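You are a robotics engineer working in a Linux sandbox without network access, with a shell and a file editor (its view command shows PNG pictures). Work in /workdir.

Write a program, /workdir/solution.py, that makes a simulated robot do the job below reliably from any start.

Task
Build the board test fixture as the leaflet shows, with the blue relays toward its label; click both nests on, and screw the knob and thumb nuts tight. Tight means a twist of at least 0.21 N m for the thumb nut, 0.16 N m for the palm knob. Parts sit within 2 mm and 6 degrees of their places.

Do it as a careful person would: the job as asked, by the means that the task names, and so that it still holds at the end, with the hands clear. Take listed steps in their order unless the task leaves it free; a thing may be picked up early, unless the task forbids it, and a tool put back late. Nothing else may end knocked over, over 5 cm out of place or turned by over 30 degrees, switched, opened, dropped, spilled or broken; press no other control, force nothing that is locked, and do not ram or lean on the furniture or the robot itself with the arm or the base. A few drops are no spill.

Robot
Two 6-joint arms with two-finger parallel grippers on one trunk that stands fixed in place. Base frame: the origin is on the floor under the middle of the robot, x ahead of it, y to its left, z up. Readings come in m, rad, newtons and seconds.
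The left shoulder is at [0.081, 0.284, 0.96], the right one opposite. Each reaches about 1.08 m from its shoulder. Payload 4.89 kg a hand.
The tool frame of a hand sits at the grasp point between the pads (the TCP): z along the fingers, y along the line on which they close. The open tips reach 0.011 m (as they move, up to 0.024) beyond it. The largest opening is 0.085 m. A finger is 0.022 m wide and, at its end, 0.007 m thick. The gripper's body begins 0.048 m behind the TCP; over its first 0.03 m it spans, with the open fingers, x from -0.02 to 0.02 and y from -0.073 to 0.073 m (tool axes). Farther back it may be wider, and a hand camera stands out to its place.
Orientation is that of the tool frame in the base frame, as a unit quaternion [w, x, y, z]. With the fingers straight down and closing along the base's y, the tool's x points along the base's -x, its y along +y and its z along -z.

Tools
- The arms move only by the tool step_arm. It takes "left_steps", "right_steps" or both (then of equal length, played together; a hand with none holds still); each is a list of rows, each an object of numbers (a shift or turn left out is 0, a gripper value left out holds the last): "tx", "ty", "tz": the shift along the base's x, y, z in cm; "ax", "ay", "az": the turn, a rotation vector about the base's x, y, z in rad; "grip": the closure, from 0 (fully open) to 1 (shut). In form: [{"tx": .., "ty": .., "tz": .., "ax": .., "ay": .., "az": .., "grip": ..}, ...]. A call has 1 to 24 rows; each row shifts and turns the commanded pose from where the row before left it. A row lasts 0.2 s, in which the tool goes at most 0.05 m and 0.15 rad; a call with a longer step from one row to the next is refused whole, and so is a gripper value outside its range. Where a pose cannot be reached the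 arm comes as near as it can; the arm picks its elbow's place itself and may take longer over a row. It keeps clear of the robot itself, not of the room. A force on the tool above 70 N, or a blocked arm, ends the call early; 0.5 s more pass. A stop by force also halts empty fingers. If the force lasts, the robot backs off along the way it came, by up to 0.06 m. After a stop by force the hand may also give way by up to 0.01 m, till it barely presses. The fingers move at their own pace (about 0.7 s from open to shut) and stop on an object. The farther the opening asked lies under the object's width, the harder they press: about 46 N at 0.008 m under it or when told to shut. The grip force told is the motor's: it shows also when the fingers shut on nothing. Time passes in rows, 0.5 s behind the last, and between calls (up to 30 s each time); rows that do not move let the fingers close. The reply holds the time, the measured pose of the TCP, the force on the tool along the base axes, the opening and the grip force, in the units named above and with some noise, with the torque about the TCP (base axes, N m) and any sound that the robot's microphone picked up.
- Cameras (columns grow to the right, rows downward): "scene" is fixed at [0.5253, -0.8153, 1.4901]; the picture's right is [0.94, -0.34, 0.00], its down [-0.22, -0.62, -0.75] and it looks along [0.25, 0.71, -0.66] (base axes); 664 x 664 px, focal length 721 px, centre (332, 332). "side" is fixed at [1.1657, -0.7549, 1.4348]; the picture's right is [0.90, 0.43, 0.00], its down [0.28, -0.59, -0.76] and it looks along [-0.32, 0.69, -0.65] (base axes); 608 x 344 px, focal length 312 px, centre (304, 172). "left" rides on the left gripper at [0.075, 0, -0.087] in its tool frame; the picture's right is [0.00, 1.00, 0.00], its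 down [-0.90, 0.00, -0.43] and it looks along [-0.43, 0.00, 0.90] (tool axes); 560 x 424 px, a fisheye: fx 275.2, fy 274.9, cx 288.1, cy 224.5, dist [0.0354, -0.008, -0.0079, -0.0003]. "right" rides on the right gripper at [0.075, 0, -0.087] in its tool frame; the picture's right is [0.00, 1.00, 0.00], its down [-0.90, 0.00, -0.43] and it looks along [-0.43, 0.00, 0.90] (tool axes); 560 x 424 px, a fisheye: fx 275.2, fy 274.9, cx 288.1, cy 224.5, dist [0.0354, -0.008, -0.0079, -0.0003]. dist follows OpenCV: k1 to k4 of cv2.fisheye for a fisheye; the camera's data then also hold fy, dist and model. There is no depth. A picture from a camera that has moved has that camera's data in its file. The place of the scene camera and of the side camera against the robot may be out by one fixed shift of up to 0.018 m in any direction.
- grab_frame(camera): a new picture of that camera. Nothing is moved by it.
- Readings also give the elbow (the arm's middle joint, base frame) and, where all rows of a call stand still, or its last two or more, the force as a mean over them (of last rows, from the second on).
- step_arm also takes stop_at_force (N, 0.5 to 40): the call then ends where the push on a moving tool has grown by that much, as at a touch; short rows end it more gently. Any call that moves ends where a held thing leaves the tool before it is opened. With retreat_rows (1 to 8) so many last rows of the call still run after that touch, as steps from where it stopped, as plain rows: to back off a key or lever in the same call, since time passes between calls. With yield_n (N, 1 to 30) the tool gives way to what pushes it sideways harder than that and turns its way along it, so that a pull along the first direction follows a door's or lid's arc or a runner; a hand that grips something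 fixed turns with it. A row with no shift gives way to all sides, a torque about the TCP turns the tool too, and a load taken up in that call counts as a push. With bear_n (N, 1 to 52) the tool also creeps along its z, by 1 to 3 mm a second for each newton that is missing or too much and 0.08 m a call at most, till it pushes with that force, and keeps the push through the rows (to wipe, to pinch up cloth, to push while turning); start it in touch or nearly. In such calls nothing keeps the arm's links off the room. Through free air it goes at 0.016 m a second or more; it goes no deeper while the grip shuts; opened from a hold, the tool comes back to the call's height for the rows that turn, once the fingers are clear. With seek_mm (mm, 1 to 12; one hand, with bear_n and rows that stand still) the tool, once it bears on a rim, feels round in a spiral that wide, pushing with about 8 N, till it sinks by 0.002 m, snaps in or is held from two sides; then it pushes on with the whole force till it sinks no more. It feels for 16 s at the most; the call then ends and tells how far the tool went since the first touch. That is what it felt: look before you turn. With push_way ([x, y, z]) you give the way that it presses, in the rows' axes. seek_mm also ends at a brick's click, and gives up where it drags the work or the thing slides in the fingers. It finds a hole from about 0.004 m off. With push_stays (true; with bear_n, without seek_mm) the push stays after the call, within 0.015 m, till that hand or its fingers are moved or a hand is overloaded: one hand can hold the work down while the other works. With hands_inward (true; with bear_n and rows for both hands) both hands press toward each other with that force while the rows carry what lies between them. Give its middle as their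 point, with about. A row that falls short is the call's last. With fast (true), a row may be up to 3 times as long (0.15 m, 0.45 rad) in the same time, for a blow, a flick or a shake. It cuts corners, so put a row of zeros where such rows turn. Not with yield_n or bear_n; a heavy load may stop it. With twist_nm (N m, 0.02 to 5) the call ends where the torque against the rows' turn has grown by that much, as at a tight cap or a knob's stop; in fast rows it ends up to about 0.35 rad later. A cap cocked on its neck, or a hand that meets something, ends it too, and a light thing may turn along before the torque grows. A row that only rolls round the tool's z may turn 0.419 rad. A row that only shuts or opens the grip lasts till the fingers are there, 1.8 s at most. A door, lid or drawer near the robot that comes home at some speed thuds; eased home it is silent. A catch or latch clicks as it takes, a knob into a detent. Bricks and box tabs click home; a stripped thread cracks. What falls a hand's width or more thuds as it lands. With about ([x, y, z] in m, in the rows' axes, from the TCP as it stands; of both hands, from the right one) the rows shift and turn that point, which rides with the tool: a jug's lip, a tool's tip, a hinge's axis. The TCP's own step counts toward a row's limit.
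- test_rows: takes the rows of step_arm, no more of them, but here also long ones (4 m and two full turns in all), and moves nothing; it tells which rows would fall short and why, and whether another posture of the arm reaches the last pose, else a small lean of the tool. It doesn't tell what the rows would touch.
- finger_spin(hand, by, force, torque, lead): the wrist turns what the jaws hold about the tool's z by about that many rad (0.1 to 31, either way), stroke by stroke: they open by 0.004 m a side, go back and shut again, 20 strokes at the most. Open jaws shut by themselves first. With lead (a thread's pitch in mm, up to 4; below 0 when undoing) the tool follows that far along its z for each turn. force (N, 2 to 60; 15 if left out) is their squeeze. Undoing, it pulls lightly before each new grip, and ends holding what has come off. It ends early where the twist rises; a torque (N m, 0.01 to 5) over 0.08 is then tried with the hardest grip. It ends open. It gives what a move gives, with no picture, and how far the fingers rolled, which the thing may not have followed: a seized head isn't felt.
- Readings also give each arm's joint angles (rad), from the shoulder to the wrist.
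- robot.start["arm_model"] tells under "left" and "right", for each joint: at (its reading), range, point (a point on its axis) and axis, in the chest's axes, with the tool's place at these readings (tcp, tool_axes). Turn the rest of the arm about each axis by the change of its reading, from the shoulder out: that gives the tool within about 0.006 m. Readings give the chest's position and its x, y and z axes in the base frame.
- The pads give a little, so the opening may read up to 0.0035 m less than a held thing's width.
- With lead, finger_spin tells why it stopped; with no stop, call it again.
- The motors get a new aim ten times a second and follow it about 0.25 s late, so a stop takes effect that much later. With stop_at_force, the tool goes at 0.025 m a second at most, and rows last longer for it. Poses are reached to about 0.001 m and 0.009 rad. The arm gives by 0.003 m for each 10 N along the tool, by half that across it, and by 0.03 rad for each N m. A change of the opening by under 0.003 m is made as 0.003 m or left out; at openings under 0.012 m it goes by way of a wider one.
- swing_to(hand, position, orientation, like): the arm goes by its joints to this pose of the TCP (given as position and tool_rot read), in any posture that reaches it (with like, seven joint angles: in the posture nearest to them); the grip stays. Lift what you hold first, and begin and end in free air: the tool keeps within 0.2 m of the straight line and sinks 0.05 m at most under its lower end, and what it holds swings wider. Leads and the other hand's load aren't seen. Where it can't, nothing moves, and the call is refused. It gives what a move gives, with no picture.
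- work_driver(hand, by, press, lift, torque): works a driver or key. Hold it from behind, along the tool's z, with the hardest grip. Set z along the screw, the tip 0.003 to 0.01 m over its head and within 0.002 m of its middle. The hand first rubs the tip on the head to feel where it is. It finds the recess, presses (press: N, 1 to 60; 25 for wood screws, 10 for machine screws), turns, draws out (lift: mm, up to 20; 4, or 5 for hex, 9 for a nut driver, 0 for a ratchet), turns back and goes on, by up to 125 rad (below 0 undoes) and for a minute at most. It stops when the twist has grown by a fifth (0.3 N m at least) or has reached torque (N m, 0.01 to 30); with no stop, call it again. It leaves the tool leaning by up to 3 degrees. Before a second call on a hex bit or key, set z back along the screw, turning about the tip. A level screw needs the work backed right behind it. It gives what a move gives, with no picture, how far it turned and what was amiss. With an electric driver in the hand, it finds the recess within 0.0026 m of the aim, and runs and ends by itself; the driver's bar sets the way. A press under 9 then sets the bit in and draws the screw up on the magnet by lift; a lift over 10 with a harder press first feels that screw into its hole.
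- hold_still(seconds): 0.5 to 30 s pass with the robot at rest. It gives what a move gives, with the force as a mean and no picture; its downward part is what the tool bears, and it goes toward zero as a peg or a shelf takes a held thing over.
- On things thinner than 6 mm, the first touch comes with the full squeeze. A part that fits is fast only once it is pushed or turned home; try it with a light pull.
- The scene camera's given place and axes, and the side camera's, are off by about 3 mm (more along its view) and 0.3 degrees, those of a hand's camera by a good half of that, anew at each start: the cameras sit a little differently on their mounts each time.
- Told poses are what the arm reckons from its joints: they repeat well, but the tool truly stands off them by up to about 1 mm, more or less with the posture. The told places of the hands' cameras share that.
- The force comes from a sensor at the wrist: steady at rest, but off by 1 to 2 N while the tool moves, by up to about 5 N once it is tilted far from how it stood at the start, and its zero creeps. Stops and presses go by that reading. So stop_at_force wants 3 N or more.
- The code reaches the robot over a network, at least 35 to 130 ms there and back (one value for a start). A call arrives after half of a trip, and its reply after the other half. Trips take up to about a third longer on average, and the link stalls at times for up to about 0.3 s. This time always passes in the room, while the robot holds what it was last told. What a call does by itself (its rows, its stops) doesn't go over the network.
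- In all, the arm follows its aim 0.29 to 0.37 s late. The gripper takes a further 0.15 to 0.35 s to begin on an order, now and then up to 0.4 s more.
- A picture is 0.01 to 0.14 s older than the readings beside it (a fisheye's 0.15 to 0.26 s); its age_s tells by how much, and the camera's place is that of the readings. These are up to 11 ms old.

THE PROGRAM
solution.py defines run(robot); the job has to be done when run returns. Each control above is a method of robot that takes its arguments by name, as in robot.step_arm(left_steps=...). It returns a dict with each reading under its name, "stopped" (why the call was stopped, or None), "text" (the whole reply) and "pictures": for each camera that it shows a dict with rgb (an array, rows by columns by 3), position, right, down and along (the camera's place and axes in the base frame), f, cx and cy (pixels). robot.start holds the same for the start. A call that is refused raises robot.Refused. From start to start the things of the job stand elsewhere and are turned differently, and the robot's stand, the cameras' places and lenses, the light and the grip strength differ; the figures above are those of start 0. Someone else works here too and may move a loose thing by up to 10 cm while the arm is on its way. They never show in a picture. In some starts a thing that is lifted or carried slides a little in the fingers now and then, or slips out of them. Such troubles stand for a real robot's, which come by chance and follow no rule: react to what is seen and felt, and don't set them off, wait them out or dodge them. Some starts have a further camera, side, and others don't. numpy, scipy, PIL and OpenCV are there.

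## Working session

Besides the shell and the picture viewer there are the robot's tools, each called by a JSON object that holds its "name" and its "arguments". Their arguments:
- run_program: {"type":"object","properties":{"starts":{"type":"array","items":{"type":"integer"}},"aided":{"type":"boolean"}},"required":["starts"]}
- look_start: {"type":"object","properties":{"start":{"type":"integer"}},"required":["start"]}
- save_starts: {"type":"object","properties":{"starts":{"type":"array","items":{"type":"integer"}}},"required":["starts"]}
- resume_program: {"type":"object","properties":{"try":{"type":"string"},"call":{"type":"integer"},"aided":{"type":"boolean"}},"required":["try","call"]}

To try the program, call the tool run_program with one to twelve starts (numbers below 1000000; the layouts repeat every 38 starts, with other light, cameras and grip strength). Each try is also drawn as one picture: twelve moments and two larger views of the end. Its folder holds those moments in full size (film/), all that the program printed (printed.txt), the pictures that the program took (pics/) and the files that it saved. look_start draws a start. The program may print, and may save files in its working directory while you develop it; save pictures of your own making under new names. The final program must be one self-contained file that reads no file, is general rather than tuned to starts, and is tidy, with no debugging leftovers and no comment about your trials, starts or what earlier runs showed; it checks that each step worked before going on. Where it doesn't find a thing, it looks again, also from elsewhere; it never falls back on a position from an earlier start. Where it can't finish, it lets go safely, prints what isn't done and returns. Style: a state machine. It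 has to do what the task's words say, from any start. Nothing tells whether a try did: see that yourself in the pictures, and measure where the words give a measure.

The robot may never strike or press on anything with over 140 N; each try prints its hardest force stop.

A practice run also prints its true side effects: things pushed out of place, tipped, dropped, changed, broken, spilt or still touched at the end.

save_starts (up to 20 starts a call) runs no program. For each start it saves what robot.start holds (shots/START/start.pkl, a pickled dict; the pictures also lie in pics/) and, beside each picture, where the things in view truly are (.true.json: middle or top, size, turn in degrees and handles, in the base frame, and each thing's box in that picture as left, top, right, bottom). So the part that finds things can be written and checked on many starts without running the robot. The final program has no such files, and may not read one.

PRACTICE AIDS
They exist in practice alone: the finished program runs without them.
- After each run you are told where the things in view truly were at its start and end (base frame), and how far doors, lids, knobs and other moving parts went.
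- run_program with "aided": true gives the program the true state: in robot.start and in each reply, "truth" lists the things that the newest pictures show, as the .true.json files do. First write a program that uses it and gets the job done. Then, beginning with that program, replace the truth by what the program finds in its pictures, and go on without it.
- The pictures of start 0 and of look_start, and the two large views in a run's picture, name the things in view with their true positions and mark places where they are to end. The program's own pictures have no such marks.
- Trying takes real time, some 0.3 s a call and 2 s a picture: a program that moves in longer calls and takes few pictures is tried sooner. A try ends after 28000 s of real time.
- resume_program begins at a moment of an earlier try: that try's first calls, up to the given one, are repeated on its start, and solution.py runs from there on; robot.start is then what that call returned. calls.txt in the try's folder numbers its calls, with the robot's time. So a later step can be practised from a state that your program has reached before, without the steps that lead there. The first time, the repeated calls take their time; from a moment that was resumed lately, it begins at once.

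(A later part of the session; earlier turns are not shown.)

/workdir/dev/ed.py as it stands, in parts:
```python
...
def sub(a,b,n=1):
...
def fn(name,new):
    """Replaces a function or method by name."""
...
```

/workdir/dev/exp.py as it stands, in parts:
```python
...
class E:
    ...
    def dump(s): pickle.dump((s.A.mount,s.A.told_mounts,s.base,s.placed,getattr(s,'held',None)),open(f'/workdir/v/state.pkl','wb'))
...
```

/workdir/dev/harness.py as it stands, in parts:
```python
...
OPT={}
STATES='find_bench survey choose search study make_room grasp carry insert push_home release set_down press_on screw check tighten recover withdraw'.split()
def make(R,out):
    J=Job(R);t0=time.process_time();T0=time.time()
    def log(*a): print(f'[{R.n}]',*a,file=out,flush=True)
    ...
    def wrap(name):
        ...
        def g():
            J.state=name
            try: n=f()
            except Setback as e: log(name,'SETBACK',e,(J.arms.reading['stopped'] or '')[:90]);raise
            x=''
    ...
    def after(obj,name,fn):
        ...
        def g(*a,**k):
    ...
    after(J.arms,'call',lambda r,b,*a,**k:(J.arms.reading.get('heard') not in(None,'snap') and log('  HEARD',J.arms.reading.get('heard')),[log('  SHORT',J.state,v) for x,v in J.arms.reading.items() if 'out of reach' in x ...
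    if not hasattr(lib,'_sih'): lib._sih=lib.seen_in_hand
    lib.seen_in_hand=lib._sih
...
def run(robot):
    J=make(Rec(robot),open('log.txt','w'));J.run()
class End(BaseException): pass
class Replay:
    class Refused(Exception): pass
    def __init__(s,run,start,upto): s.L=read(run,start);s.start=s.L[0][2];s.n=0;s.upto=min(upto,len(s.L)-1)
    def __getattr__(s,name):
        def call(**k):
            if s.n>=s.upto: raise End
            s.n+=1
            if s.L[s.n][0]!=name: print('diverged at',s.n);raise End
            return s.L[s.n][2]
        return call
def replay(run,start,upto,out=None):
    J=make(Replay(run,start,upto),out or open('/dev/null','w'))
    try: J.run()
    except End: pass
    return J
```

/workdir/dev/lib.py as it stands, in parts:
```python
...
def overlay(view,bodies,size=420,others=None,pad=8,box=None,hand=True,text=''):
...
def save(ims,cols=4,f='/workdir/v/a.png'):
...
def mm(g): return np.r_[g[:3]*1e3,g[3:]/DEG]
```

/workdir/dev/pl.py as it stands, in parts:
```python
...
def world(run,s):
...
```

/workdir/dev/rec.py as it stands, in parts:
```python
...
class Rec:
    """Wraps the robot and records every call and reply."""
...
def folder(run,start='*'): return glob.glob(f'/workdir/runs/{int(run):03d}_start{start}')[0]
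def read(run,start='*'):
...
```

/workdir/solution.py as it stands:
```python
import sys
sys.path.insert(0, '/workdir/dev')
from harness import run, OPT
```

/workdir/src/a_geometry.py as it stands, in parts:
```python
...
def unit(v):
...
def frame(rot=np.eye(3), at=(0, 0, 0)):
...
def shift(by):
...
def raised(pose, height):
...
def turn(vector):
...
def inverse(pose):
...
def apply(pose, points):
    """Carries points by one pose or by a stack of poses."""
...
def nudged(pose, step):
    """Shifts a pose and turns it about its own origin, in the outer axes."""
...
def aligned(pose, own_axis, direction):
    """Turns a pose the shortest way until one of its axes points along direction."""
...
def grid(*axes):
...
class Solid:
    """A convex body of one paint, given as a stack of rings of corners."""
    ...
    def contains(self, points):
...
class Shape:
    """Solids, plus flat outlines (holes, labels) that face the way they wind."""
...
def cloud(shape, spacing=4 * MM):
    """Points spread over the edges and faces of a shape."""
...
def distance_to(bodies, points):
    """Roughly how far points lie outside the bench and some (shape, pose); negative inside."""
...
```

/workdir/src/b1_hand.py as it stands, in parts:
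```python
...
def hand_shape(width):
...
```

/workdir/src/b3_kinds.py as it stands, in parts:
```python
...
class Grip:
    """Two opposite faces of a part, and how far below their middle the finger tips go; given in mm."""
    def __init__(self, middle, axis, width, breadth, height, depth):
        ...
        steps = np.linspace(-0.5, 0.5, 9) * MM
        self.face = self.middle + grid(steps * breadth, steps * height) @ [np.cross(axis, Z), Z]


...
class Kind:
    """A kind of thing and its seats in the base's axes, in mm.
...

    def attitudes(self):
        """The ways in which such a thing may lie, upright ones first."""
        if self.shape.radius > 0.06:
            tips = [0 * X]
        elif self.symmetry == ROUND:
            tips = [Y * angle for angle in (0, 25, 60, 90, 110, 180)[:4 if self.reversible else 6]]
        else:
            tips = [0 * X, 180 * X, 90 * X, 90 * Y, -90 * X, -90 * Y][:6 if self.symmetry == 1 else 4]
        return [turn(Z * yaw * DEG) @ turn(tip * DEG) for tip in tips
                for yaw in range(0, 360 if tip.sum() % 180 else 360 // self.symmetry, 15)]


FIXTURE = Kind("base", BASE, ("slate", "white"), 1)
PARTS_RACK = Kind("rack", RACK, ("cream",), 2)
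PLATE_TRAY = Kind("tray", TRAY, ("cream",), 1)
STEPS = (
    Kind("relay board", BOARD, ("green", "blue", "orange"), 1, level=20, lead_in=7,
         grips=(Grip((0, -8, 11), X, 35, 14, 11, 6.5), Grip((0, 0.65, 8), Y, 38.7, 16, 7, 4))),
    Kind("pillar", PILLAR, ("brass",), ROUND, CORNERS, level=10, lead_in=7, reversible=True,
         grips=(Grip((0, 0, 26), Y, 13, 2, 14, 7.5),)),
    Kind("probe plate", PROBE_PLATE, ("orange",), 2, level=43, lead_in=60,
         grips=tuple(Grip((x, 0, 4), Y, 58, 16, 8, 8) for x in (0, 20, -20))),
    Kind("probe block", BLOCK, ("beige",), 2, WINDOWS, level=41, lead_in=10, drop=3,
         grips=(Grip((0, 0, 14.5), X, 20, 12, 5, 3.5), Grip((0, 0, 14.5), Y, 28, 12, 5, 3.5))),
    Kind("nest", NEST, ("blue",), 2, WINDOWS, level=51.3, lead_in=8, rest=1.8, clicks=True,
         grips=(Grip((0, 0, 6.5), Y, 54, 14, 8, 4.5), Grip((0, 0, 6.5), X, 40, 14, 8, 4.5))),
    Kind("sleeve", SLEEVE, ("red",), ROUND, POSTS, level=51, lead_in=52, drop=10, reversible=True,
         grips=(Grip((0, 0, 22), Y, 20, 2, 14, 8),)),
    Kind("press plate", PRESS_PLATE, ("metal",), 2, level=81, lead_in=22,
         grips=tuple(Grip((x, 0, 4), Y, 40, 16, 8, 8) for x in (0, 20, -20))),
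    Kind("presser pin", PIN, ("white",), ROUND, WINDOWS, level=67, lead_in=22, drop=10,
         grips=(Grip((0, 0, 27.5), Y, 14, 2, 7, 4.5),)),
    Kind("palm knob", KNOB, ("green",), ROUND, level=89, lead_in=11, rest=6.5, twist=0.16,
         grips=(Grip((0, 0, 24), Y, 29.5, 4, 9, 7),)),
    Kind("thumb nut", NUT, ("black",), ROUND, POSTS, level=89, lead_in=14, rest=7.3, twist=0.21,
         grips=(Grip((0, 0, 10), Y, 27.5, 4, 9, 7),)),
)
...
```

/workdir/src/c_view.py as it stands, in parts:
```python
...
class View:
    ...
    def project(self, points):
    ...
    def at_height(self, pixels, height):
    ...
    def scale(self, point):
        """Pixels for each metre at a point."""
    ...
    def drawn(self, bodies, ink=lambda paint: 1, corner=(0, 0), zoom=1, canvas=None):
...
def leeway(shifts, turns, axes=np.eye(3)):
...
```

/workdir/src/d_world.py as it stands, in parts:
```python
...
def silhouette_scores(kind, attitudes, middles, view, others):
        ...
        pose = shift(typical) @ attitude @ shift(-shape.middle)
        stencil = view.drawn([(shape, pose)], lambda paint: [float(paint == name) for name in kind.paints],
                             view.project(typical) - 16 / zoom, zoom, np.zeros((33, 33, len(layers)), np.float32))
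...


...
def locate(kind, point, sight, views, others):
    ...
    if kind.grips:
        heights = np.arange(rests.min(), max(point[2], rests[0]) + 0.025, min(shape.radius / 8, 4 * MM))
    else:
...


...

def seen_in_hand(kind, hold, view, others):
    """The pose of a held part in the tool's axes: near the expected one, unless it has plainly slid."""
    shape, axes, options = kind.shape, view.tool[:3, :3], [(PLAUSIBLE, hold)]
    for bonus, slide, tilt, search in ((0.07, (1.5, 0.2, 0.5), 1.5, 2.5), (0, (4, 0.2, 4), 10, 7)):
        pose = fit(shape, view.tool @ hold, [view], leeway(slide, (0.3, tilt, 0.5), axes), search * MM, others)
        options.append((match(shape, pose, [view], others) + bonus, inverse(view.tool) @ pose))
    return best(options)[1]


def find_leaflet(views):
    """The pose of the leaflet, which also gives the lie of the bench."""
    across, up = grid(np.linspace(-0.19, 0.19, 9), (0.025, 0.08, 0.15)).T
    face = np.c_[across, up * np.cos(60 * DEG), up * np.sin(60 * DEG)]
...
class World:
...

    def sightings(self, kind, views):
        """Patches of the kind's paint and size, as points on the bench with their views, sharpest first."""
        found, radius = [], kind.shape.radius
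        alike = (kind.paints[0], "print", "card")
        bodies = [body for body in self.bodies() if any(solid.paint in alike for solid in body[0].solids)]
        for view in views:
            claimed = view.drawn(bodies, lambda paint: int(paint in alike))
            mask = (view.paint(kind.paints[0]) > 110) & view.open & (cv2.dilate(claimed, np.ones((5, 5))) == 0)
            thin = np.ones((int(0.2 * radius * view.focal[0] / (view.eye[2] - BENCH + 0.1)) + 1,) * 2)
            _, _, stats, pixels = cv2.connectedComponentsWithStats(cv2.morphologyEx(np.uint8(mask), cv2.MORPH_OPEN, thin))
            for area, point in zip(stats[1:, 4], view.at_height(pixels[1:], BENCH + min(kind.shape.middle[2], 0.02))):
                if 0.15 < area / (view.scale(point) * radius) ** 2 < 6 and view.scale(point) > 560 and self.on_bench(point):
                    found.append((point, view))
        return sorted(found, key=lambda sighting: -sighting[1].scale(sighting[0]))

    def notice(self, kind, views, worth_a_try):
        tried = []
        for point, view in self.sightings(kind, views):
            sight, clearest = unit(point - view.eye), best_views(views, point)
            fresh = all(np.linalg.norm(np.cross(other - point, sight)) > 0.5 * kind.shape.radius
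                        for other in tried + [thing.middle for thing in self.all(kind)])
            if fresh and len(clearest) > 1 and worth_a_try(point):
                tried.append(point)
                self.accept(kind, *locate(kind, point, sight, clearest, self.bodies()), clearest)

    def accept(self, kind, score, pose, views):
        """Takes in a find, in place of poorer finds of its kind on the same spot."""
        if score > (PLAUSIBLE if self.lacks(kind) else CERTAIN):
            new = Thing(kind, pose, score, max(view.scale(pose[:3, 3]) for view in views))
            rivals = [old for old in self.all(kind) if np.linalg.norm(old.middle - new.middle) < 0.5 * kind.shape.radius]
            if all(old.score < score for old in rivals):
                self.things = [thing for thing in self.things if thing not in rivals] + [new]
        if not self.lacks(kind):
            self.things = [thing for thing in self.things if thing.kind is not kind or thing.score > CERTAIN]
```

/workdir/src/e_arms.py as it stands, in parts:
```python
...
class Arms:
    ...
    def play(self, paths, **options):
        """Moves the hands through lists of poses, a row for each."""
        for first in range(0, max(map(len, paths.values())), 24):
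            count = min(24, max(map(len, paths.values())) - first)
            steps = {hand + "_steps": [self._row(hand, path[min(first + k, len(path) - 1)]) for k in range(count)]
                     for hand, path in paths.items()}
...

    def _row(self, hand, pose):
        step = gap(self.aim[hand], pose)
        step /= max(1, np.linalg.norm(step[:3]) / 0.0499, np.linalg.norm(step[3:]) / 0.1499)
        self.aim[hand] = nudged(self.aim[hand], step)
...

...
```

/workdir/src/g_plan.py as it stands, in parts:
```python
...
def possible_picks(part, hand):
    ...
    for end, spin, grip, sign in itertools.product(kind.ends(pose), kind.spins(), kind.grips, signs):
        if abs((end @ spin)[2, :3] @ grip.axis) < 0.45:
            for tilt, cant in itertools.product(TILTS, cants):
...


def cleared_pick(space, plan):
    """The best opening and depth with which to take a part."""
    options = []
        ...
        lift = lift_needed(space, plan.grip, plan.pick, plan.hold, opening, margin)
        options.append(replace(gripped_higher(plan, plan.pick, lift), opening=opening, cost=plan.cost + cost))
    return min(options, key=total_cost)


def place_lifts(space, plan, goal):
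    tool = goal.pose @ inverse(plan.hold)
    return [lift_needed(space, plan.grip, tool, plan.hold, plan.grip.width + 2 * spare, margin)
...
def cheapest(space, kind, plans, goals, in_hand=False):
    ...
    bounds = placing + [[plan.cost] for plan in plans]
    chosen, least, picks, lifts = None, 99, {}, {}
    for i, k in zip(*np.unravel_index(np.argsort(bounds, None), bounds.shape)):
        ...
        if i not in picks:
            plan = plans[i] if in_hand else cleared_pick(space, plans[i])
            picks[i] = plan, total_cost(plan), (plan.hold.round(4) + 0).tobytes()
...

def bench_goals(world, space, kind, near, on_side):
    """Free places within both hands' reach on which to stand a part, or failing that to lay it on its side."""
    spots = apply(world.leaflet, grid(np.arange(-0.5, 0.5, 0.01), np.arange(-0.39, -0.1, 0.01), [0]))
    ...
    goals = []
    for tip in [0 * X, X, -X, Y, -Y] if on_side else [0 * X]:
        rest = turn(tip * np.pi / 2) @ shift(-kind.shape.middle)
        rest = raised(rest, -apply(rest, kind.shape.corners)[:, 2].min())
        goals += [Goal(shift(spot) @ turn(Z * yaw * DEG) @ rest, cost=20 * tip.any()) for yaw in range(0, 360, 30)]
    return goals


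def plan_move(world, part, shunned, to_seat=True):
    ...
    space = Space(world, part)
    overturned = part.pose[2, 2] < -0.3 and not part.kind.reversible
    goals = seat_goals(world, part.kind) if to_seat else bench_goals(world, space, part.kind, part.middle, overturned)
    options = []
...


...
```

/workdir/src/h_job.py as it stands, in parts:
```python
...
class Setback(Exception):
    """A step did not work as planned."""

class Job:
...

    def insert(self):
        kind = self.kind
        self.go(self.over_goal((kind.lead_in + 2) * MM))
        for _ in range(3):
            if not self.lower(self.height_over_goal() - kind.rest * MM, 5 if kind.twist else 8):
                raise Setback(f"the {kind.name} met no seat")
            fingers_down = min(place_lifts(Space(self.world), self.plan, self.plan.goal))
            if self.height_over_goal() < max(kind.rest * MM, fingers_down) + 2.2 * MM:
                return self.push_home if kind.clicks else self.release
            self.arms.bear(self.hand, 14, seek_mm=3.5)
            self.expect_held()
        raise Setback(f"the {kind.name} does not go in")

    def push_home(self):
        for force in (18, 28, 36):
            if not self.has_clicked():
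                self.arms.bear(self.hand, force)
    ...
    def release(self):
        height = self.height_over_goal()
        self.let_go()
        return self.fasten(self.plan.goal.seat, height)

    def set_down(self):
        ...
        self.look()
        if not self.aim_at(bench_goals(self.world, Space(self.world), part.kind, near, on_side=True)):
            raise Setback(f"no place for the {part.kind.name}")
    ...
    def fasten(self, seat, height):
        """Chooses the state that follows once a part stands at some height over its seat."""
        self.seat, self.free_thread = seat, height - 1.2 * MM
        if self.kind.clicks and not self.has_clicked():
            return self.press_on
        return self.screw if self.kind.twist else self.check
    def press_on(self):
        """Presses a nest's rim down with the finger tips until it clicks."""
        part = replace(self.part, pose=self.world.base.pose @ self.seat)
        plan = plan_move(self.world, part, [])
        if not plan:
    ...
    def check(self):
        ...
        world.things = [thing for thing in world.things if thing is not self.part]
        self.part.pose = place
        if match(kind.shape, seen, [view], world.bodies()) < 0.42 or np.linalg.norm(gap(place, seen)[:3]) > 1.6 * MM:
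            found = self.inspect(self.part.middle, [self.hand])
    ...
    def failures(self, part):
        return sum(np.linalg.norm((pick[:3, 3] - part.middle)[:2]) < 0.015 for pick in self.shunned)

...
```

View /workdir/v/a.png

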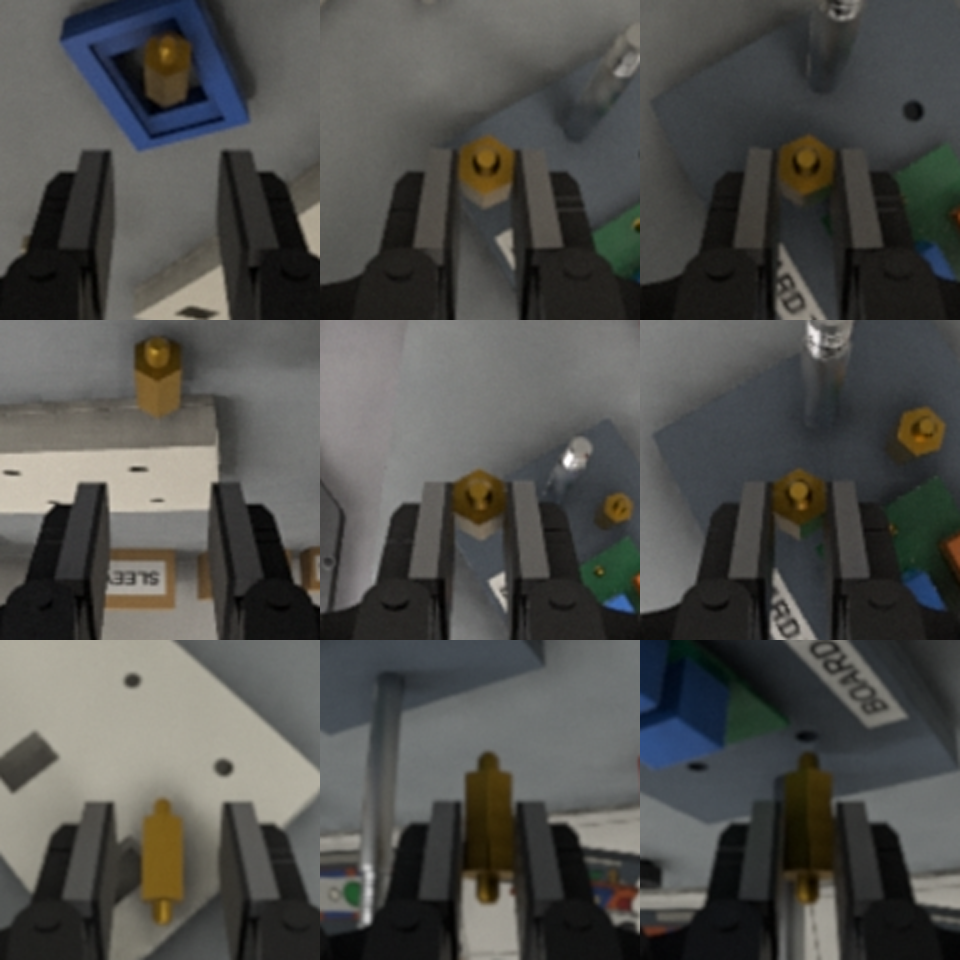

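```bash
cd /workdir; python3 - <<'E'
s=open('/workdir/dev/harness.py').read()
s=s.replace("""            J.state=name
""","""            J.state=name
            if isinstance(R,Rec): snap(J,R,name)
""").replace("def make(R,out):","""def snap(J,R,name):
    W=J.world;A=J.arms;P=J.plan
    th=lambda t:t and (t.kind.name,t.pose,t.score,t.sharpness)
    d=dict(n=R.n,state=name,leaflet=W.leaflet,cartons=[b[0].solids[0].rings for b in W.scenery[1:]],things=[th(t) for t in W.things],fitted=[(k.name,p) for k,p in W.fitted],
      part=th(J.part),kind=J.kind and J.kind.name,plan=P and (P.hand,P.grip.__dict__,P.hold,P.pick,P.cost,P.opening,P.goal.__dict__,P.release),
      arms={k:v for k,v in A.__dict__.items() if k not in('robot','reading','told_mounts')},tm={h:[np.median(v,0)]*5 if v else [] for h,v in A.told_mounts.items()},
      job={k:v for k,v in J.__dict__.items() if k not in('arms','world','kind','part','plan','views') and not callable(v)},views=[getattr(v,'n',0) for v in J.views])
    with open('snaps.pkl','ab') as f: pickle.dump(d,f)
def snaps(run,start):
    from rec import folder
    f=open(folder(run,start)+'/snaps.pkl','rb');L=[]
    while True:
        try: L.append(pickle.load(f))
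        except EOFError: return L
def restore(J,d):
    W=J.world;K={k.name:k for k in KINDS.values()};W.leaflet=d['leaflet']
    W.scenery=[(LEAFLET,W.leaflet)]+[(Shape([Solid(r/MM,'card')]),W.leaflet) for r in d['cartons']]
    W.things=[Thing(K[t[0]],*t[1:]) for t in d['things']]
    if d['fitted']:
        had=W.base
        if not had: W.things.append(Thing(FIXTURE,frame(),1,1))
        W.fitted=[(K[k],p) for k,p in d['fitted']];W.add_to_fixture(*W.fitted.pop())
        if not had: W.things.pop()
    J.kind=K.get(d['kind']);t=d['part']
    J.part=t and next((x for x in W.things if np.array_equal(x.pose,t[1])),Thing(K[t[0]],*t[1:]))
    if d['plan']:
        p=d['plan'];g=Grip.__new__(Grip);g.__dict__=p[1];J.plan=Plan(p[0],g,*p[2:6],Goal(**p[6]),p[7])
    J.arms.__dict__.update(d['arms']);J.arms.told_mounts=d['tm'];J.__dict__.update(d['job'])
def at_call(run,start,n,state=None,out=sys.stdout):
    \"\"\"A Job as it stood at the last state that began at or before call n, on the recorded replies.\"\"\"
    d=[d for d in snaps(run,start) if d['n']<=n and state in(None,d['state'])][-1]
    R=Replay(run,start,9999);J=make(R,out);restore(J,d);R.n=d['n']
    J.arms.reading=[r for c,k,r in R.L[:R.n+1] if c!='grab_frame'][-1]
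    def view(i,load=()):
        keep=R.n,J.arms.reading;R.n=i-1;J.arms.reading=[r for c,k,r in R.L[:i] if c!='grab_frame'][-1]
        v=J.arms.look(R.L[i][1]['camera'],load);R.n,J.arms.reading=keep;return v
    J.view=view;J.pics=lambda a,b:[i for i in range(a,min(b+1,len(R.L))) if R.L[i][0]=='grab_frame']
    J.views=[view(i) for i in d['views'][-3:] if i];J.state=d['state']
    return J
def make(R,out):""").replace("    if not hasattr(lib,'_sih')","    after(J.arms,'look',lambda r,*a:setattr(r,'n',R.n))\n    if not hasattr(lib,'_sih')").replace("""    J=make(Rec(robot),open('log.txt','w'));J.run()""","""    J=make(Rec(robot),open('log.txt','w'))
    if 'resume' in OPT:
        run,start,n=OPT['resume'];d=[d for d in snaps(run,start) if d['n']==n][0];restore(J,d);J.find_bench=getattr(J,d['state']);J.setbacks=0
    if 'drop' in OPT: sabotage(J,np.random.default_rng(int(robot.start['left_position'][0]*1e4)))
    J.run()
def sabotage(J,rng):
    \"\"\"Dev only: opens the jaws somewhere on a carry, to practise picking dropped parts up.\"\"\"
    play=J.arms.play;seen={}
    def f(paths,**k):
        key=len(J.world.fitted);h=J.hand
        if J.state=='carry' and J.holding:
            if key not in seen: seen[key]=rng.random()<OPT['drop'].get(J.kind.name,OPT['drop'].get('*',0))
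            P=paths[h];far=np.linalg.norm((P[-1]-J.arms.aim[h])[:2,3])
            if seen[key] and far>.015 and (rng.random()<.75 or np.linalg.norm((P[-1]-J.over_goal(0))[:2,3])<.005):
                seen[key]=False;play({h:P[:rng.integers(1,len(P)-1)]},**k);J.log('  DROP',J.kind.name)
                J.arms.jaws(h,J.plan.grip.width+.008);return J.arms.jaws(h,J.plan.grip.width-.01)
        return play(paths,**k)
    J.arms.play=f""")
open('/workdir/dev/harness.py','w').write(s)
E
cat > /tmp/t.py <<'E'
import sys;sys.path.insert(0,'dev')
from harness import *
import lib
C=[]
o=lib.seen_in_hand
def sp(kind,hold,view,others):
    C.append((kind,hold,view,others));return o(kind,hold,view,others)
lib._sih=sp
J=replay(19,int(sys.argv[1]),int(sys.argv[2]));ims=[]
for kind,hold,view,others in C[-2:-1]:
    shape,axes=kind.shape,view.tool[:3,:3]
    print('as planned',match(shape,view.tool@hold,[view],others),match.last);ims.append(overlay(view,[(shape,view.tool@hold)],300,others))
    for bonus, slide, tilt, search in ((0.07, (1.5, 0.2, 0.5), 1.5, 2.5), (0, (4, 0.2, 4), 10, 7)):
        pose = fit(shape, view.tool @ hold, [view], leeway(slide, (0.3, tilt, 0.5), axes), search * MM, others)
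        print(mm(gap(hold,inverse(view.tool)@pose)),match(shape,pose,[view],others),match.last);ims.append(overlay(view,[(shape,pose)],300,others))
if sys.argv[1]=='41': save(ims,3)
E
python3 /tmp/t.py 40 96 & python3 /tmp/t.py 41 135; wait
```

```text
as planned 0.8232452861463587 [0.86 0.79]
[ 0.43  0.1  -0.02 -0.15  0.48 -0.19] 0.8399960713645597 [0.87 0.81]
[2.49 0.04 6.   0.03 8.56 0.05] 0.9114192179208165 [0.86 0.96]
grasp: the relay board has moved
as planned 0.730892445242921 [0.73 0.73]
[ 0.31  0.03 -0.12 -0.08  0.74 -0.22] 0.7594757203844412 [0.78 0.74]
[ 1.63 -0.15  6.96  0.04  8.96 -0.15] 0.9056951000233202 [0.86 0.96]
```

View /workdir/v/a.png

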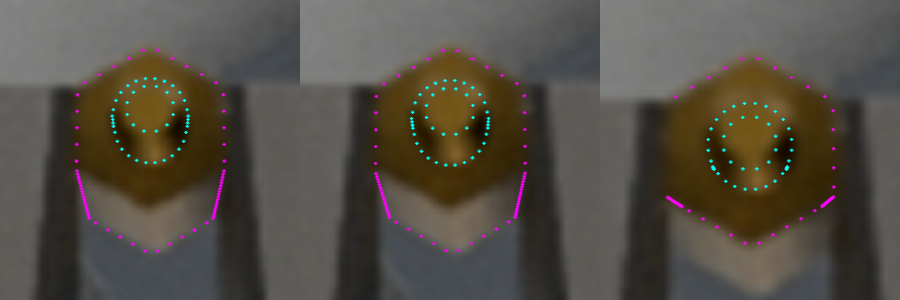

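```bash
cd /workdir
cat > /tmp/e.py <<'E'
import sys;sys.path.insert(0,'dev')
from ed import *
fn('seen_in_hand','''
def seen_in_hand(kind, hold, view, others):
    """The pose of a held part in the tool's axes: as expected, unless it has plainly sunk or shifted."""
    shape, expected, options = kind.shape, view.tool @ hold, [(0.42, hold)]
    axes = aligned(view.tool, Z, -Z)[:3, :3]
    for doubt, slide, tilt, search in ((0, (0.7, 0.3, 0.6), 1.2, 2.5), (0.1, (1, 0.3, 5), 2, 6), (0.18, (6, 0.3, 6), 12, 8)):
        prior = leeway(slide, (0.3, tilt, 0.5), axes)
        pose = fit(shape, expected, [view], prior, search * MM, others)
        surprise = 0.02 * min(gap(expected, pose) @ prior @ gap(expected, pose), 10)
        options.append((match(shape, pose, [view], others) - doubt - surprise, inverse(view.tool) @ pose))
    return best(options)[1]
''')
sub('''        self.face = self.middle + grid(steps * breadth, steps * height) @ [np.cross(axis, Z), Z]''','''        up = Y if axis is Z else Z
        self.face = self.middle + grid(steps * breadth, steps * height) @ [np.cross(axis, up), up]''')
fn('attitudes','''
    def attitudes(self):
        """The ways in which such a thing may lie, upright ones first."""
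        if not self.grips:
            tips = [0 * X]
        elif self.shape.radius > 0.06:
            tips = [0 * X, 30 * X, 60 * X, 85 * X, 25 * Y]
        elif self.symmetry == ROUND:
            tips = [Y * angle for angle in (0, 25, 60, 90, 110, 180)[:4 if self.reversible else 6]]
        else:
            tips = [angle * axis for angle in (35, 80, 140) for axis in (X, Y, -X, -Y)[:4 // self.symmetry]]
            tips = [0 * X, 180 * X, *tips]
        return [turn(Z * yaw * DEG) @ turn(tip * DEG) for tip in tips
                for yaw in range(0, 360 if tip.sum() % 180 else 360 // self.symmetry, 15)]
''')
sub("grips=(Grip((0, -8, 11), X, 35, 14, 11, 6.5), Grip((0, 0.65, 8), Y, 38.7, 16, 7, 4))),","""grips=(Grip((0, -8, 11), X, 35, 14, 11, 6.5), Grip((0, 0.65, 8), Y, 38.7, 16, 7, 4),
                Grip((0, 0, 0.8), X, 76, 16, 1.6, 4))),""")
sub("grips=(Grip((0, 0, 26), Y, 13, 2, 14, 7.5),)","grips=(Grip((0, 0, 26), Y, 13, 2, 14, 7.5), Grip((0, 0, 20), Z, 40, 4, 4, 9))")
sub("grips=tuple(Grip((x, 0, 4), Y, 58, 16, 8, 8) for x in (0, 20, -20))","grips=plate_grips(58)")
sub("grips=tuple(Grip((x, 0, 4), Y, 40, 16, 8, 8) for x in (0, 20, -20))","grips=plate_grips(40)")
sub("Grip((0, 0, 14.5), Y, 28, 12, 5, 3.5))","Grip((0, 0, 14.5), Y, 28, 12, 5, 3.5),\n                Grip((0, 0, 8.5), Z, 17, 12, 16, 9))")
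sub("Grip((0, 0, 6.5), X, 40, 14, 8, 4.5))","Grip((0, 0, 6.5), X, 40, 14, 8, 4.5),\n                Grip((15, 0, 5.35), Z, 10.7, 8, 14, 9), Grip((0, 22, 5.35), Z, 10.7, 14, 8, 9))")
sub("grips=(Grip((0, 0, 22), Y, 20, 2, 14, 8),)","grips=(Grip((0, 0, 22), Y, 20, 2, 14, 8), Grip((0, 0, 15), Z, 30, 16, 16, 9))")
sub("grips=(Grip((0, 0, 27.5), Y, 14, 2, 7, 4.5),)","grips=(Grip((0, 0, 27.5), Y, 14, 2, 7, 4.5), Grip((0, 0, 16), Z, 32, 4, 4, 9))")
sub("grips=(Grip((0, 0, 24), Y, 29.5, 4, 9, 7),)","grips=(Grip((0, 0, 24), Y, 29.5, 4, 9, 7), Grip((0, 0, 16.2), Z, 32.4, 10, 10, 9))")
sub("grips=(Grip((0, 0, 10), Y, 27.5, 4, 9, 7),)","grips=(Grip((0, 0, 10), Y, 27.5, 4, 9, 7), Grip((0, 0, 7.3), Z, 14.6, 14, 14, 9))")
sub('''FIXTURE = Kind("base"''','''def plate_grips(width):
    return (*(Grip((x, 0, 4), Y, width, 16, 8, 8) for x in (0, 20, -20, 42, -42)),
            *(Grip((x, width / 2 - 5, 4), Z, 8, 16, 10, 9) for x in (0, 42, -42)))


FIXTURE = Kind("base"''')
sub("@ grip.axis) < 0.45:","@ grip.axis) < (0.45 if kind.symmetry == ROUND else 0.8):")
sub('''        options.append(replace(gripped_higher(plan, plan.pick, lift), opening=opening, cost=plan.cost + cost))
    return min(options, key=total_cost)
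''','''        options.append(replace(gripped_higher(plan, plan.pick, lift), opening=opening, cost=plan.cost + cost))
    plan = min(options, key=total_cost)
    fingers = apply(inverse(plan.hold), cloud(hand_shape(plan.grip.width + 2 * MM)))
    fingers = fingers[np.linalg.norm(fingers - shape.middle, axis=1) < shape.radius]
    return replace(plan, cost=np.inf) if any(solid.contains(fingers).any() for solid in shape.solids) else plan
''')
sub('''def cleared_pick(space, plan):
    """The best opening and depth with which to take a part."""''','''def cleared_pick(space, shape, plan):
    """The best opening and depth with which to take a part, provided that the rest of it is not in the way."""''')
sub("cleared_pick(space, plans[i])","cleared_pick(space, kind.shape, plans[i])")
sub('''def bench_goals(world, space, kind, near, on_side):
    """Free places within both hands' reach on which to stand a part, or failing that to lay it on its side."""''','''def bench_goals(world, space, kind, near):
    """Poses on a free place within both hands' reach; the more upright, the cheaper."""''')
sub('''    for tip in [0 * X, X, -X, Y, -Y] if on_side else [0 * X]:
        rest = turn(tip * np.pi / 2) @ shift(-kind.shape.middle)
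''','''    for tip in [0 * X, 180 * X, *(angle * axis for angle in (50, 88) for axis in (X, -X, Y, -Y))]:
        rest = turn(tip * DEG) @ shift(-kind.shape.middle)
''')
sub('''        goals += [Goal(shift(spot) @ turn(Z * yaw * DEG) @ rest, cost=20 * tip.any()) for yaw in range(0, 360, 30)]''','''        cost = abs(tip.sum()) / 4 + 300 * apply(rest, cloud(kind.shape))[:, 2].mean()
        goals += [Goal(shift(spot) @ turn(Z * yaw * DEG) @ rest, cost=cost) for yaw in range(0, 360, 30)]''')
sub('''    overturned = part.pose[2, 2] < -0.3 and not part.kind.reversible
''','')
sub("part.middle, overturned)","part.middle)")
sub("near, on_side=True)","near)")
sub("chosen, least, picks, lifts = None, 99, {}, {}","chosen, least, picks, lifts = None, 999, {}, {}")
sub('''self._row(hand, path[min(first + k, len(path) - 1)]) for k in range(count)]''','''self._row(hand, path[min(first + k, len(path) - 1)], pace) for k in range(count)]''')
sub('''a row for each."""
''','''a row for each."""
        pace = 3 if options.get("fast") else 1
''')
sub("def _row(self, hand, pose):","def _row(self, hand, pose, pace):")
sub("np.linalg.norm(step[:3]) / 0.0499, np.linalg.norm(step[3:]) / 0.1499)","np.linalg.norm(step[:3]) / pace / 0.0499, np.linalg.norm(step[3:]) / pace / 0.1499)")
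fn('Job.insert','''
    def insert(self):
        """Lowers the part onto its seat, and feels for the seat if it stops too high."""
        kind, rest = self.kind, self.kind.rest * MM
        highest = max(rest, min(place_lifts(Space(self.world), self.plan, self.plan.goal))) + 2.2 * MM
        self.go(self.over_goal((kind.lead_in + 2) * MM))
        for _ in range(3):
            met = self.lower(self.height_over_goal() - rest, 5 if kind.twist else 8)
            if not met or self.height_over_goal() < rest / 2 - 2.6 * MM:
                raise Setback(f"the {kind.name} met no seat")
            if self.height_over_goal() < highest:
                return self.push_home if kind.clicks else self.release
            self.arms.bear(self.hand, 12, seek_mm=3.5)
            self.expect_held()
        raise Setback(f"the {kind.name} does not go in")
''')
sub('''        self.let_go()
        return self.fasten(''','''        self.let_go(Z)
        self.world.things.append(self.part)
        return self.fasten(''')
sub('''        self.let_go()
        part.pose''','''        self.let_go(-self.arms.aim[self.hand][:3, 2])
        part.pose''')
sub('''        self.seat, self.free_thread = seat, height - 1.2 * MM
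''','''        self.seat, self.free_thread = seat, height - 1.2 * MM
        self.part.pose = self.world.base.pose @ seat
''')
sub('''        part = replace(self.part, pose=self.world.base.pose @ self.seat)
        plan = plan_move(self.world, part, [])''','''        plan = plan_move(self.world, self.part, [])''')
sub('''        self.part.pose = place
''','')
fn('rise','''
    def rise(self, way=Z):
        self.go(within_reach(self.hand, shift(0.03 * way) @ self.arms.aim[self.hand]), stride=0.01)
''')
fn('let_go','''
    def let_go(self, way):
        self.arms.jaws(self.hand, self.plan.release)
        self.holding = False
        self.rise(way)
''')
fn('sightings','''
    def sightings(self, kind, views):
        """Patches of the kind's paint and size, as points in space with their views, sharpest first."""
        found, shape, paint = [], kind.shape, kind.paints[0]
        alike = (paint, "print", "card")
        bodies = [body for body in self.bodies() if any(solid.paint in alike for solid in body[0].solids)]
        for view in views:
            claimed = view.drawn(bodies, lambda other: int(other in alike))
            mask = (view.paint(paint) > 110) & view.open & (cv2.dilate(claimed, np.ones((5, 5))) == 0)
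            thin = np.ones((int(0.2 * shape.radius * view.focal[0] / (view.eye[2] - BENCH + 0.1)) + 1,) * 2)
            _, labels, stats, middles = cv2.connectedComponentsWithStats(
                cv2.morphologyEx(np.uint8(mask), cv2.MORPH_OPEN, thin))
            points = view.at_height(middles, BENCH + min(shape.middle[2], 0.02))
            for label, point in enumerate(points[1:], 1):
                size = stats[label, 4] / (view.scale(point) * shape.radius) ** 2
                if 0.15 < size < 10 and view.scale(point) > 560 and self.on_bench(point):
                    if kind.grips and self.base:
                        patch = np.argwhere(labels == label)[::stats[label, 4] // 20 + 1, ::-1]
                        point = self.perch(kind, patch, point, view, views)
                    found.append((point, view))
        return sorted(found, key=lambda sighting: -sighting[1].scale(sighting[0]))

    def perch(self, kind, patch, point, view, views):
        """Where a patch of pixels lies: at a point on the bench, or nearer if other views put it on the fixture."""
        heights = point[2] + np.arange(0, 0.11, 5 * MM)
        points = view.at_height(view.project(point), heights[:, None])
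        borne = distance_to([(self.fixture.shape, self.base.pose)], points) < min(kind.shape.radius, 0.021)
        others = [other for other in best_views(views, point, 4) if other is not view]
        if not borne[4:].any() or not others:
            return point
        agreement = paint_at(others, kind.paints[0], view.at_height(patch, heights[:, None, None])).mean(1)
        return points[np.argmax(np.where(borne, agreement, -1) - heights)]
''')
sub('''        heights = np.arange(rests.min(), max(point[2], rests[0]) + 0.025, min(shape.radius / 8, 4 * MM))''','''        heights = np.arange(max(rests.min(), point[2] - 0.02), point[2] + 0.026, min(shape.radius / 8, 4 * MM))''')
sub('''        stencil = view.drawn(''','''        stencil = view.drawn(''')
E
python3 /tmp/e.py; cat dev/sv.py dev/pl.py; sed -i 's/plan_stroke(W,k,[^)]*)/plan_stroke(W,k,seat)/' dev/pl.py; (python3 dev/sv.py 5:2 16:45 16:58 > /tmp/o1 & python3 dev/sv.py 5:35 16:61 16:63 > /tmp/o2; wait; cat /tmp/o1 /tmp/o2)
```

```text
from lib import *
NAMES={'fixture base':'base','brass pillar':'pillar','spring sleeve':'sleeve','board nest':'nest'}
def report(W,s,verbose=False):
    T=truth(s);used=set();out=[];sc=[]
    for t in T:
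        n=NAMES.get(t['name'],t['name']);C=[x for x in W.things if x.kind.name==n]
        x=min(C,key=lambda x:np.linalg.norm(x.middle-t['centre']),default=None)
        if x is None or np.linalg.norm(x.middle-t['centre'])>.02: out.append(f"MISS {n} {t['centre']}");continue
        used.add(x);d=(x.middle-t['centre'])*1e3;tilt=np.arccos(abs(x.pose[2,2]) if x.kind.reversible else x.pose[2,2])/DEG
        p=360/x.kind.symmetry;dy=0 if x.kind.symmetry==ROUND else (np.arctan2(x.pose[1,0],x.pose[0,0])/DEG-t['yaw']+p/2)%p-p/2
        sc.append(x.score)
        if verbose or np.abs(d).max()>3 or abs(tilt-t['tilt'])>8 or abs(dy)>6 or x.score<CERTAIN: out.append(f"{n} d{d.round(1)} tilt {tilt:.0f}/{t['tilt']} dyaw {dy:.0f} s{x.score:.2f}")
    for k in KINDS.values():
        if len(W.all(k))!=len(k.places): out.append(f"COUNT {k.name} {[(x.middle.round(3).tolist(),round(float(x.score),2)) for x in W.all(k) if x not in used]}")
    return f'median {np.median(sc):.2f} '+'; '.join(out)
def survey(run,s):
    V=views(run,s)[:14];W=World();W.leaflet=find_leaflet(V[:4] if run!=5 else V[2:6]+V[9:14]);W.leaflet=fit(LEAFLET,W.leaflet,V,LEVEL,8*MM)
    W.scenery=[(LEAFLET,W.leaflet),*find_cartons(V,W.leaflet)]
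    W.update(V,KINDS.values());return V,W
if __name__=='__main__':
    for a in sys.argv[1:]:
        run,s=map(int,a.split(':'));t=time.time();V,W=survey(run,s)
        print(a,f'{time.time()-t:.0f}s',report(W,s),flush=True)
    save([overlay(v,W.bodies(),560,box=(0,0,560,424)) for v in V[5:14]],3)
from sv import *
import os
def world(run,s):
    f=f'/workdir/v/w{run}_{s}.pkl'
    if not os.path.exists(f):
        V,W=survey(run,s);pickle.dump((W.leaflet,[(b.solids[0].rings/MM) for b,p in W.scenery[1:]],[(t.kind.name,t.pose,t.score) for t in W.things]),open(f,'wb'))
    L,C,T=pickle.load(open(f,'rb'));W=World();W.leaflet=L;W.scenery=[(LEAFLET,L)]+[(Shape([Solid(r,'card')]),L) for r in C]
    K={k.name:k for k in KINDS.values()};W.things=[Thing(K[n],p,sc,900) for n,p,sc in T];return W
def lean(t): return np.arccos(np.clip(-t[2,2],-1,1))/DEG
def short(p): return f"{p.hand[0]} c{total_cost(p):.1f} {lean(p.pick):.0f}/{lean(p.goal.pose@inverse(p.hold)):.0f} g{(p.opening-p.grip.width)*500:.0f}/{(p.release-p.grip.width)*500:.0f}" if p else 'NONE'
if __name__=='__main__':
  for a in sys.argv[1:]:
    W=world(*map(int,a.split(':')));out=[];t0=time.time()
    for k in STEPS:
        for part in W.all(k):
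            if not W.free_seats(k): break
            p=plan_move(W,part,[]);o=short(p)
            if p is None:
                p=plan_move(W,part,[],False);o+=' RELAY '+short(p)
                if p: part.pose=p.goal.pose;p=plan_move(W,part,[]);o+=' > '+short(p)
            W.things.remove(part);seat=p.goal.seat if p else W.free_seats(k)[0]
            if k.twist: r=plan_stroke(Space(W),k,W.base.pose@seat);o+=f' stroke {r and (r[0][0],len(r[1]),round(lean(r[1][0])))}'
            W.add_to_fixture(k,seat)
            if not p or total_cost(p)>2.5 or 'NONE' in o or (k.twist and (not r or len(r[1])<35)): out.append(k.name.split()[-1]+' '+o)
    print(a,f'{time.time()-t0:.0f}s',' | '.join(out),flush=True)
5:2 45s median 0.81 
16:45 58s median 0.82 relay board d[-0.9  0.5  0.8] tilt 17/17 dyaw 0 s0.60; MISS thumb nut [0.633, -0.118, 0.749]; COUNT thumb nut [([0.979, -0.319, 0.748], 0.94)]
16:58 45s median 0.80 relay board d[ 0.3 -0.6 -0.6] tilt 16/16 dyaw 0 s0.61; MISS thumb nut [0.407, -0.473, 0.749]; COUNT thumb nut [([0.282, -0.651, 0.748], 0.88)]
5:35 50s median 0.84 MISS presser pin [1.025, 0.262, 0.756]; COUNT presser pin []
16:61 46s median 0.84 
16:63 29s median 0.83 
```

```bash
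cd /workdir; sed -i 's/plan_stroke(Space(W),k,W.base.pose@seat)/plan_stroke(W,k,seat)/' dev/pl.py; cat > dev/mc.py <<'E'
"""Monte Carlo: can the planner rescue parts lying anyhow on or near the fixture?"""
from pl import *
rng=np.random.default_rng(int(sys.argv[3]) if len(sys.argv)>3 else 0)
def drop(W,k,xy):
    S=Space(W);C=cloud(k.shape);com=C.mean(0);C=C-com
    R=Rotation.random(random_state=rng).as_matrix() if k.shape.radius<.06 else (turn(Z*rng.uniform(0,7))@turn(X*rng.uniform(0,1.2)))[:3,:3]
    P=frame(R,(*xy,0));h=lambda P:S.lift(apply(P,C),0)
    e=h(P)
    for i in range(900):
        s=1 if i<400 else .25
        Q=nudged(P,np.r_[rng.normal(0,.0006*s,2),0,rng.normal(0,.05*s,3)]);f=h(Q)
        if e-.004<f<e: P,e=Q,f
    return raised(P,e)@shift(-com)
W=world(*map(int,sys.argv[1].split(':')));N=int(sys.argv[2])
for k in STEPS:
    while len(W.free_seats(k))>1:
        W.add_to_fixture(k,W.free_seats(k)[0])
    W.things=[t for t in W.things if t.kind is not k];res=[];t0=time.time()
    for n in range(N):
        pose=drop(W,k,apply(W.base.pose,np.r_[rng.uniform(-.11,.11),rng.uniform(-.07,.07),0])[:2])
        part=Thing(k,pose,1,900);W.things.append(part);loc=inverse(W.base.pose)@pose;r=0
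        while r<4 and not plan_move(W,part,[]):
            p=plan_move(W,part,[],False);r+=1
            if not p: r=9;break
            part.pose=p.goal.pose
            if .6<part.pose[2,2]<.9:
                flat=k.shape.corners[:,2].max()<k.shape.radius
                q=aligned(part.pose,Z,Z if flat else unit(part.pose[:3,2]*(1,1,0)));part.pose=raised(q,BENCH-apply(q,k.shape.corners)[:,2].min())
        W.things.remove(part);res.append(r)
        if r>2: print('   ',k.name,r,(apply(loc,k.shape.middle)*1e3).round(),'z',loc[:3,2],'up',loc[2,:3])
    print(k.name,res,f'{(time.time()-t0)/N:.1f}s',flush=True)
    W.add_to_fixture(k,W.free_seats(k)[0])
E
(timeout 560 python3 dev/mc.py 16:45 10 > /tmp/o1 2>&1 & timeout 560 python3 dev/mc.py 5:2 10 1 > /tmp/o2 2>&1; wait; cat /tmp/o1 /tmp/o2)
```

```text
relay board [0, 2, 2, 0, 2, 2, 0, 2, 0, 1] 3.1s
    pillar 9 [41. 33. 23.] z [0.91 0.41 0.  ] up [-0.87  0.49  0.  ]
    pillar 9 [-84. -64.   6.] z [-1.   -0.08  0.  ] up [ 0.87 -0.49  0.  ]
    pillar 9 [70. 21. 23.] z [-0.63  0.77 -0.  ] up [ 0.  1. -0.]
    pillar 9 [ 25. -29.  25.] z [-0.92 -0.38 -0.08] up [ 0.68 -0.73 -0.08]
    pillar 9 [46.  8. 39.] z [ 0.79 -0.31 -0.53] up [ 0.37 -0.76 -0.53]
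pillar [0, 1, 9, 9, 1, 9, 1, 9, 9, 0] 6.0s
    probe plate 9 [ 21. -52.  20.] z [ 0.   -0.58  0.82] up [ 0.   -0.58  0.82]
probe plate [0, 0, 0, 0, 0, 0, 9, 0, 1, 0] 2.0s
    probe block 9 [-48. -47.  30.] z [0.59 0.71 0.39] up [-0.   -0.92  0.39]
    probe block 9 [-29.  39.  37.] z [0.82 0.26 0.51] up [-0.12  0.85  0.51]
    probe block 9 [65. 69.  8.] z [-0. -0. -1.] up [ 0. -0. -1.]
probe block [1, 0, 9, 1, 9, 1, 1, 9, 1, 1] 3.3s
nest [0, 1, 1, 1, 0, 0, 1, 1, 1, 1] 2.8s
    sleeve 9 [-75. -65.  10.] z [ 1.   -0.04 -0.  ] up [ 0.44  0.9  -0.  ]
sleeve [0, 0, 0, 0, 9, 0, 1, 0, 1, 0] 2.6s
    press plate 9 [-39. -56.  25.] z [-0.   -0.87  0.49] up [-0.04  0.87  0.49]
press plate [0, 0, 0, 0, 1, 0, 0, 9, 1, 0] 1.9s
    presser pin 9 [-115.   32.    5.] z [ 0.97 -0.11  0.2 ] up [-0.13 -0.97  0.2 ]
    presser pin 9 [-10.  37.  23.] z [-0.95  0.24  0.2 ] up [0.45 0.87 0.2 ]
    presser pin 9 [29. 59.  5.] z [0.96 0.18 0.2 ] up [0.97 0.14 0.2 ]
    presser pin 9 [-61. -40.  23.] z [-0.96 -0.22  0.19] up [ 0.87 -0.46  0.19]
    presser pin 9 [-50. -70.   5.] z [0.71 0.68 0.2 ] up [ 0.13 -0.97  0.2 ]
presser pin [9, 9, 0, 1, 9, 0, 1, 9, 0, 9] 2.8s
    palm knob 9 [ 32. -44.  47.] z [ 0.83 -0.55 -0.  ] up [ 0.1 -1.  -0. ]
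palm knob [1, 1, 1, 1, 0, 0, 1, 9, 1, 0] 2.5s
    thumb nut 9 [88. 26. 75.] z [-0.31 -0.95 -0.  ] up [ 0.58  0.81 -0.  ]
    thumb nut 9 [-31.  32.  85.] z [ 0.73  0.68 -0.11] up [-0.68 -0.73 -0.11]
    thumb nut 9 [-29.  37.  38.] z [ 0.03 -1.   -0.06] up [ 0.68 -0.73 -0.06]
    thumb nut 9 [-81. -64.   7.] z [0. 0. 1.] up [-0. -0.  1.]
    thumb nut 9 [-20. -35.  83.] z [ 0.67  0.71 -0.2 ] up [ 0.06  0.98 -0.2 ]
    thumb nut 9 [-98.  -6.  83.] z [-0.59 -0.8   0.1 ] up [-0.9   0.43  0.1 ]
    thumb nut 9 [ -7. -68.   7.] z [ 0. -0.  1.] up [-0. -0.  1.]
thumb nut [9, 9, 9, 0, 9, 1, 2, 9, 9, 9] 3.2s
    relay board 9 [-77.  14.  64.] z [ 0.04 -1.   -0.04] up [ 0.94 -0.33 -0.04]
relay board [1, 0, 9, 0, 1, 2, 1, 0, 1, 0] 2.0s
    pillar 9 [29. -1. 28.] z [ 0.13 -0.99  0.  ] up [-0.87  0.49  0.  ]
    pillar 9 [ 67. -20.  23.] z [-0.36  0.93 -0.  ] up [-0.87  0.49 -0.  ]
pillar [9, 0, 1, 0, 1, 0, 1, 1, 0, 9] 7.3s
probe plate [0, 0, 0, 0, 0, 0, 0, 0, 1, 0] 2.4s
    probe block 9 [10. 47. 26.] z [-0. -0. -1.] up [ 0. -0. -1.]
    probe block 9 [-10.  63.   8.] z [ 0.  0. -1.] up [ 0.  0. -1.]
    probe block 9 [ -7. -40.  37.] z [-0.98  0.17 -0.01] up [-0.   -1.   -0.01]
probe block [0, 0, 0, 9, 9, 9, 0, 0, 1, 1] 2.4s
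nest [2, 1, 0, 0, 0, 0, 1, 1, 0, 0] 2.3s
sleeve [0, 0, 0, 1, 0, 0, 1, 0, 0, 1] 3.2s
    press plate 9 [38. 59. 22.] z [-0.01  0.88  0.48] up [-0.    0.88  0.48]
press plate [0, 0, 1, 0, 1, 0, 0, 1, 0, 9] 2.7s
    presser pin 9 [-51.  37.  86.] z [-0.53 -0.85 -0.01] up [ 0.8   0.59 -0.01]
    presser pin 9 [  7. -59.   5.] z [-0.98  0.09  0.2 ] up [0.14 0.97 0.2 ]
    presser pin 9 [-25.  38.  52.] z [ 0.78 -0.26  0.57] up [-0.38  0.73  0.57]
    presser pin 9 [-95.   5.  79.] z [0.23 0.73 0.64] up [-0.52  0.57  0.64]
    presser pin 9 [ 14. -36.  39.] z [ 0.55 -0.3  -0.78] up [ 0.32 -0.54 -0.78]
    presser pin 9 [-18. -39.  42.] z [-0.82  0.22  0.53] up [ 0.78 -0.32  0.53]
presser pin [9, 9, 1, 9, 9, 9, 0, 9, 0, 0] 2.0s
    palm knob 9 [19. 46. 42.] z [ 0.08 -0.99 -0.12] up [ 0.69 -0.71 -0.12]
    palm knob 4 [-73. -39.  83.] z [ 0.11  0.85 -0.52] up [-0.56 -0.65 -0.52]
palm knob [9, 2, 0, 2, 1, 1, 0, 1, 0, 4] 3.3s
    thumb nut 9 [51. 28. 81.] z [0.06 1.   0.01] up [-0.03  1.    0.01]
    thumb nut 9 [ 46. -38.  38.] z [-0.   1.  -0.1] up [ 0.84  0.53 -0.1 ]
thumb nut [1, 0, 1, 9, 0, 9, 0, 0, 1, 0] 2.6s
```

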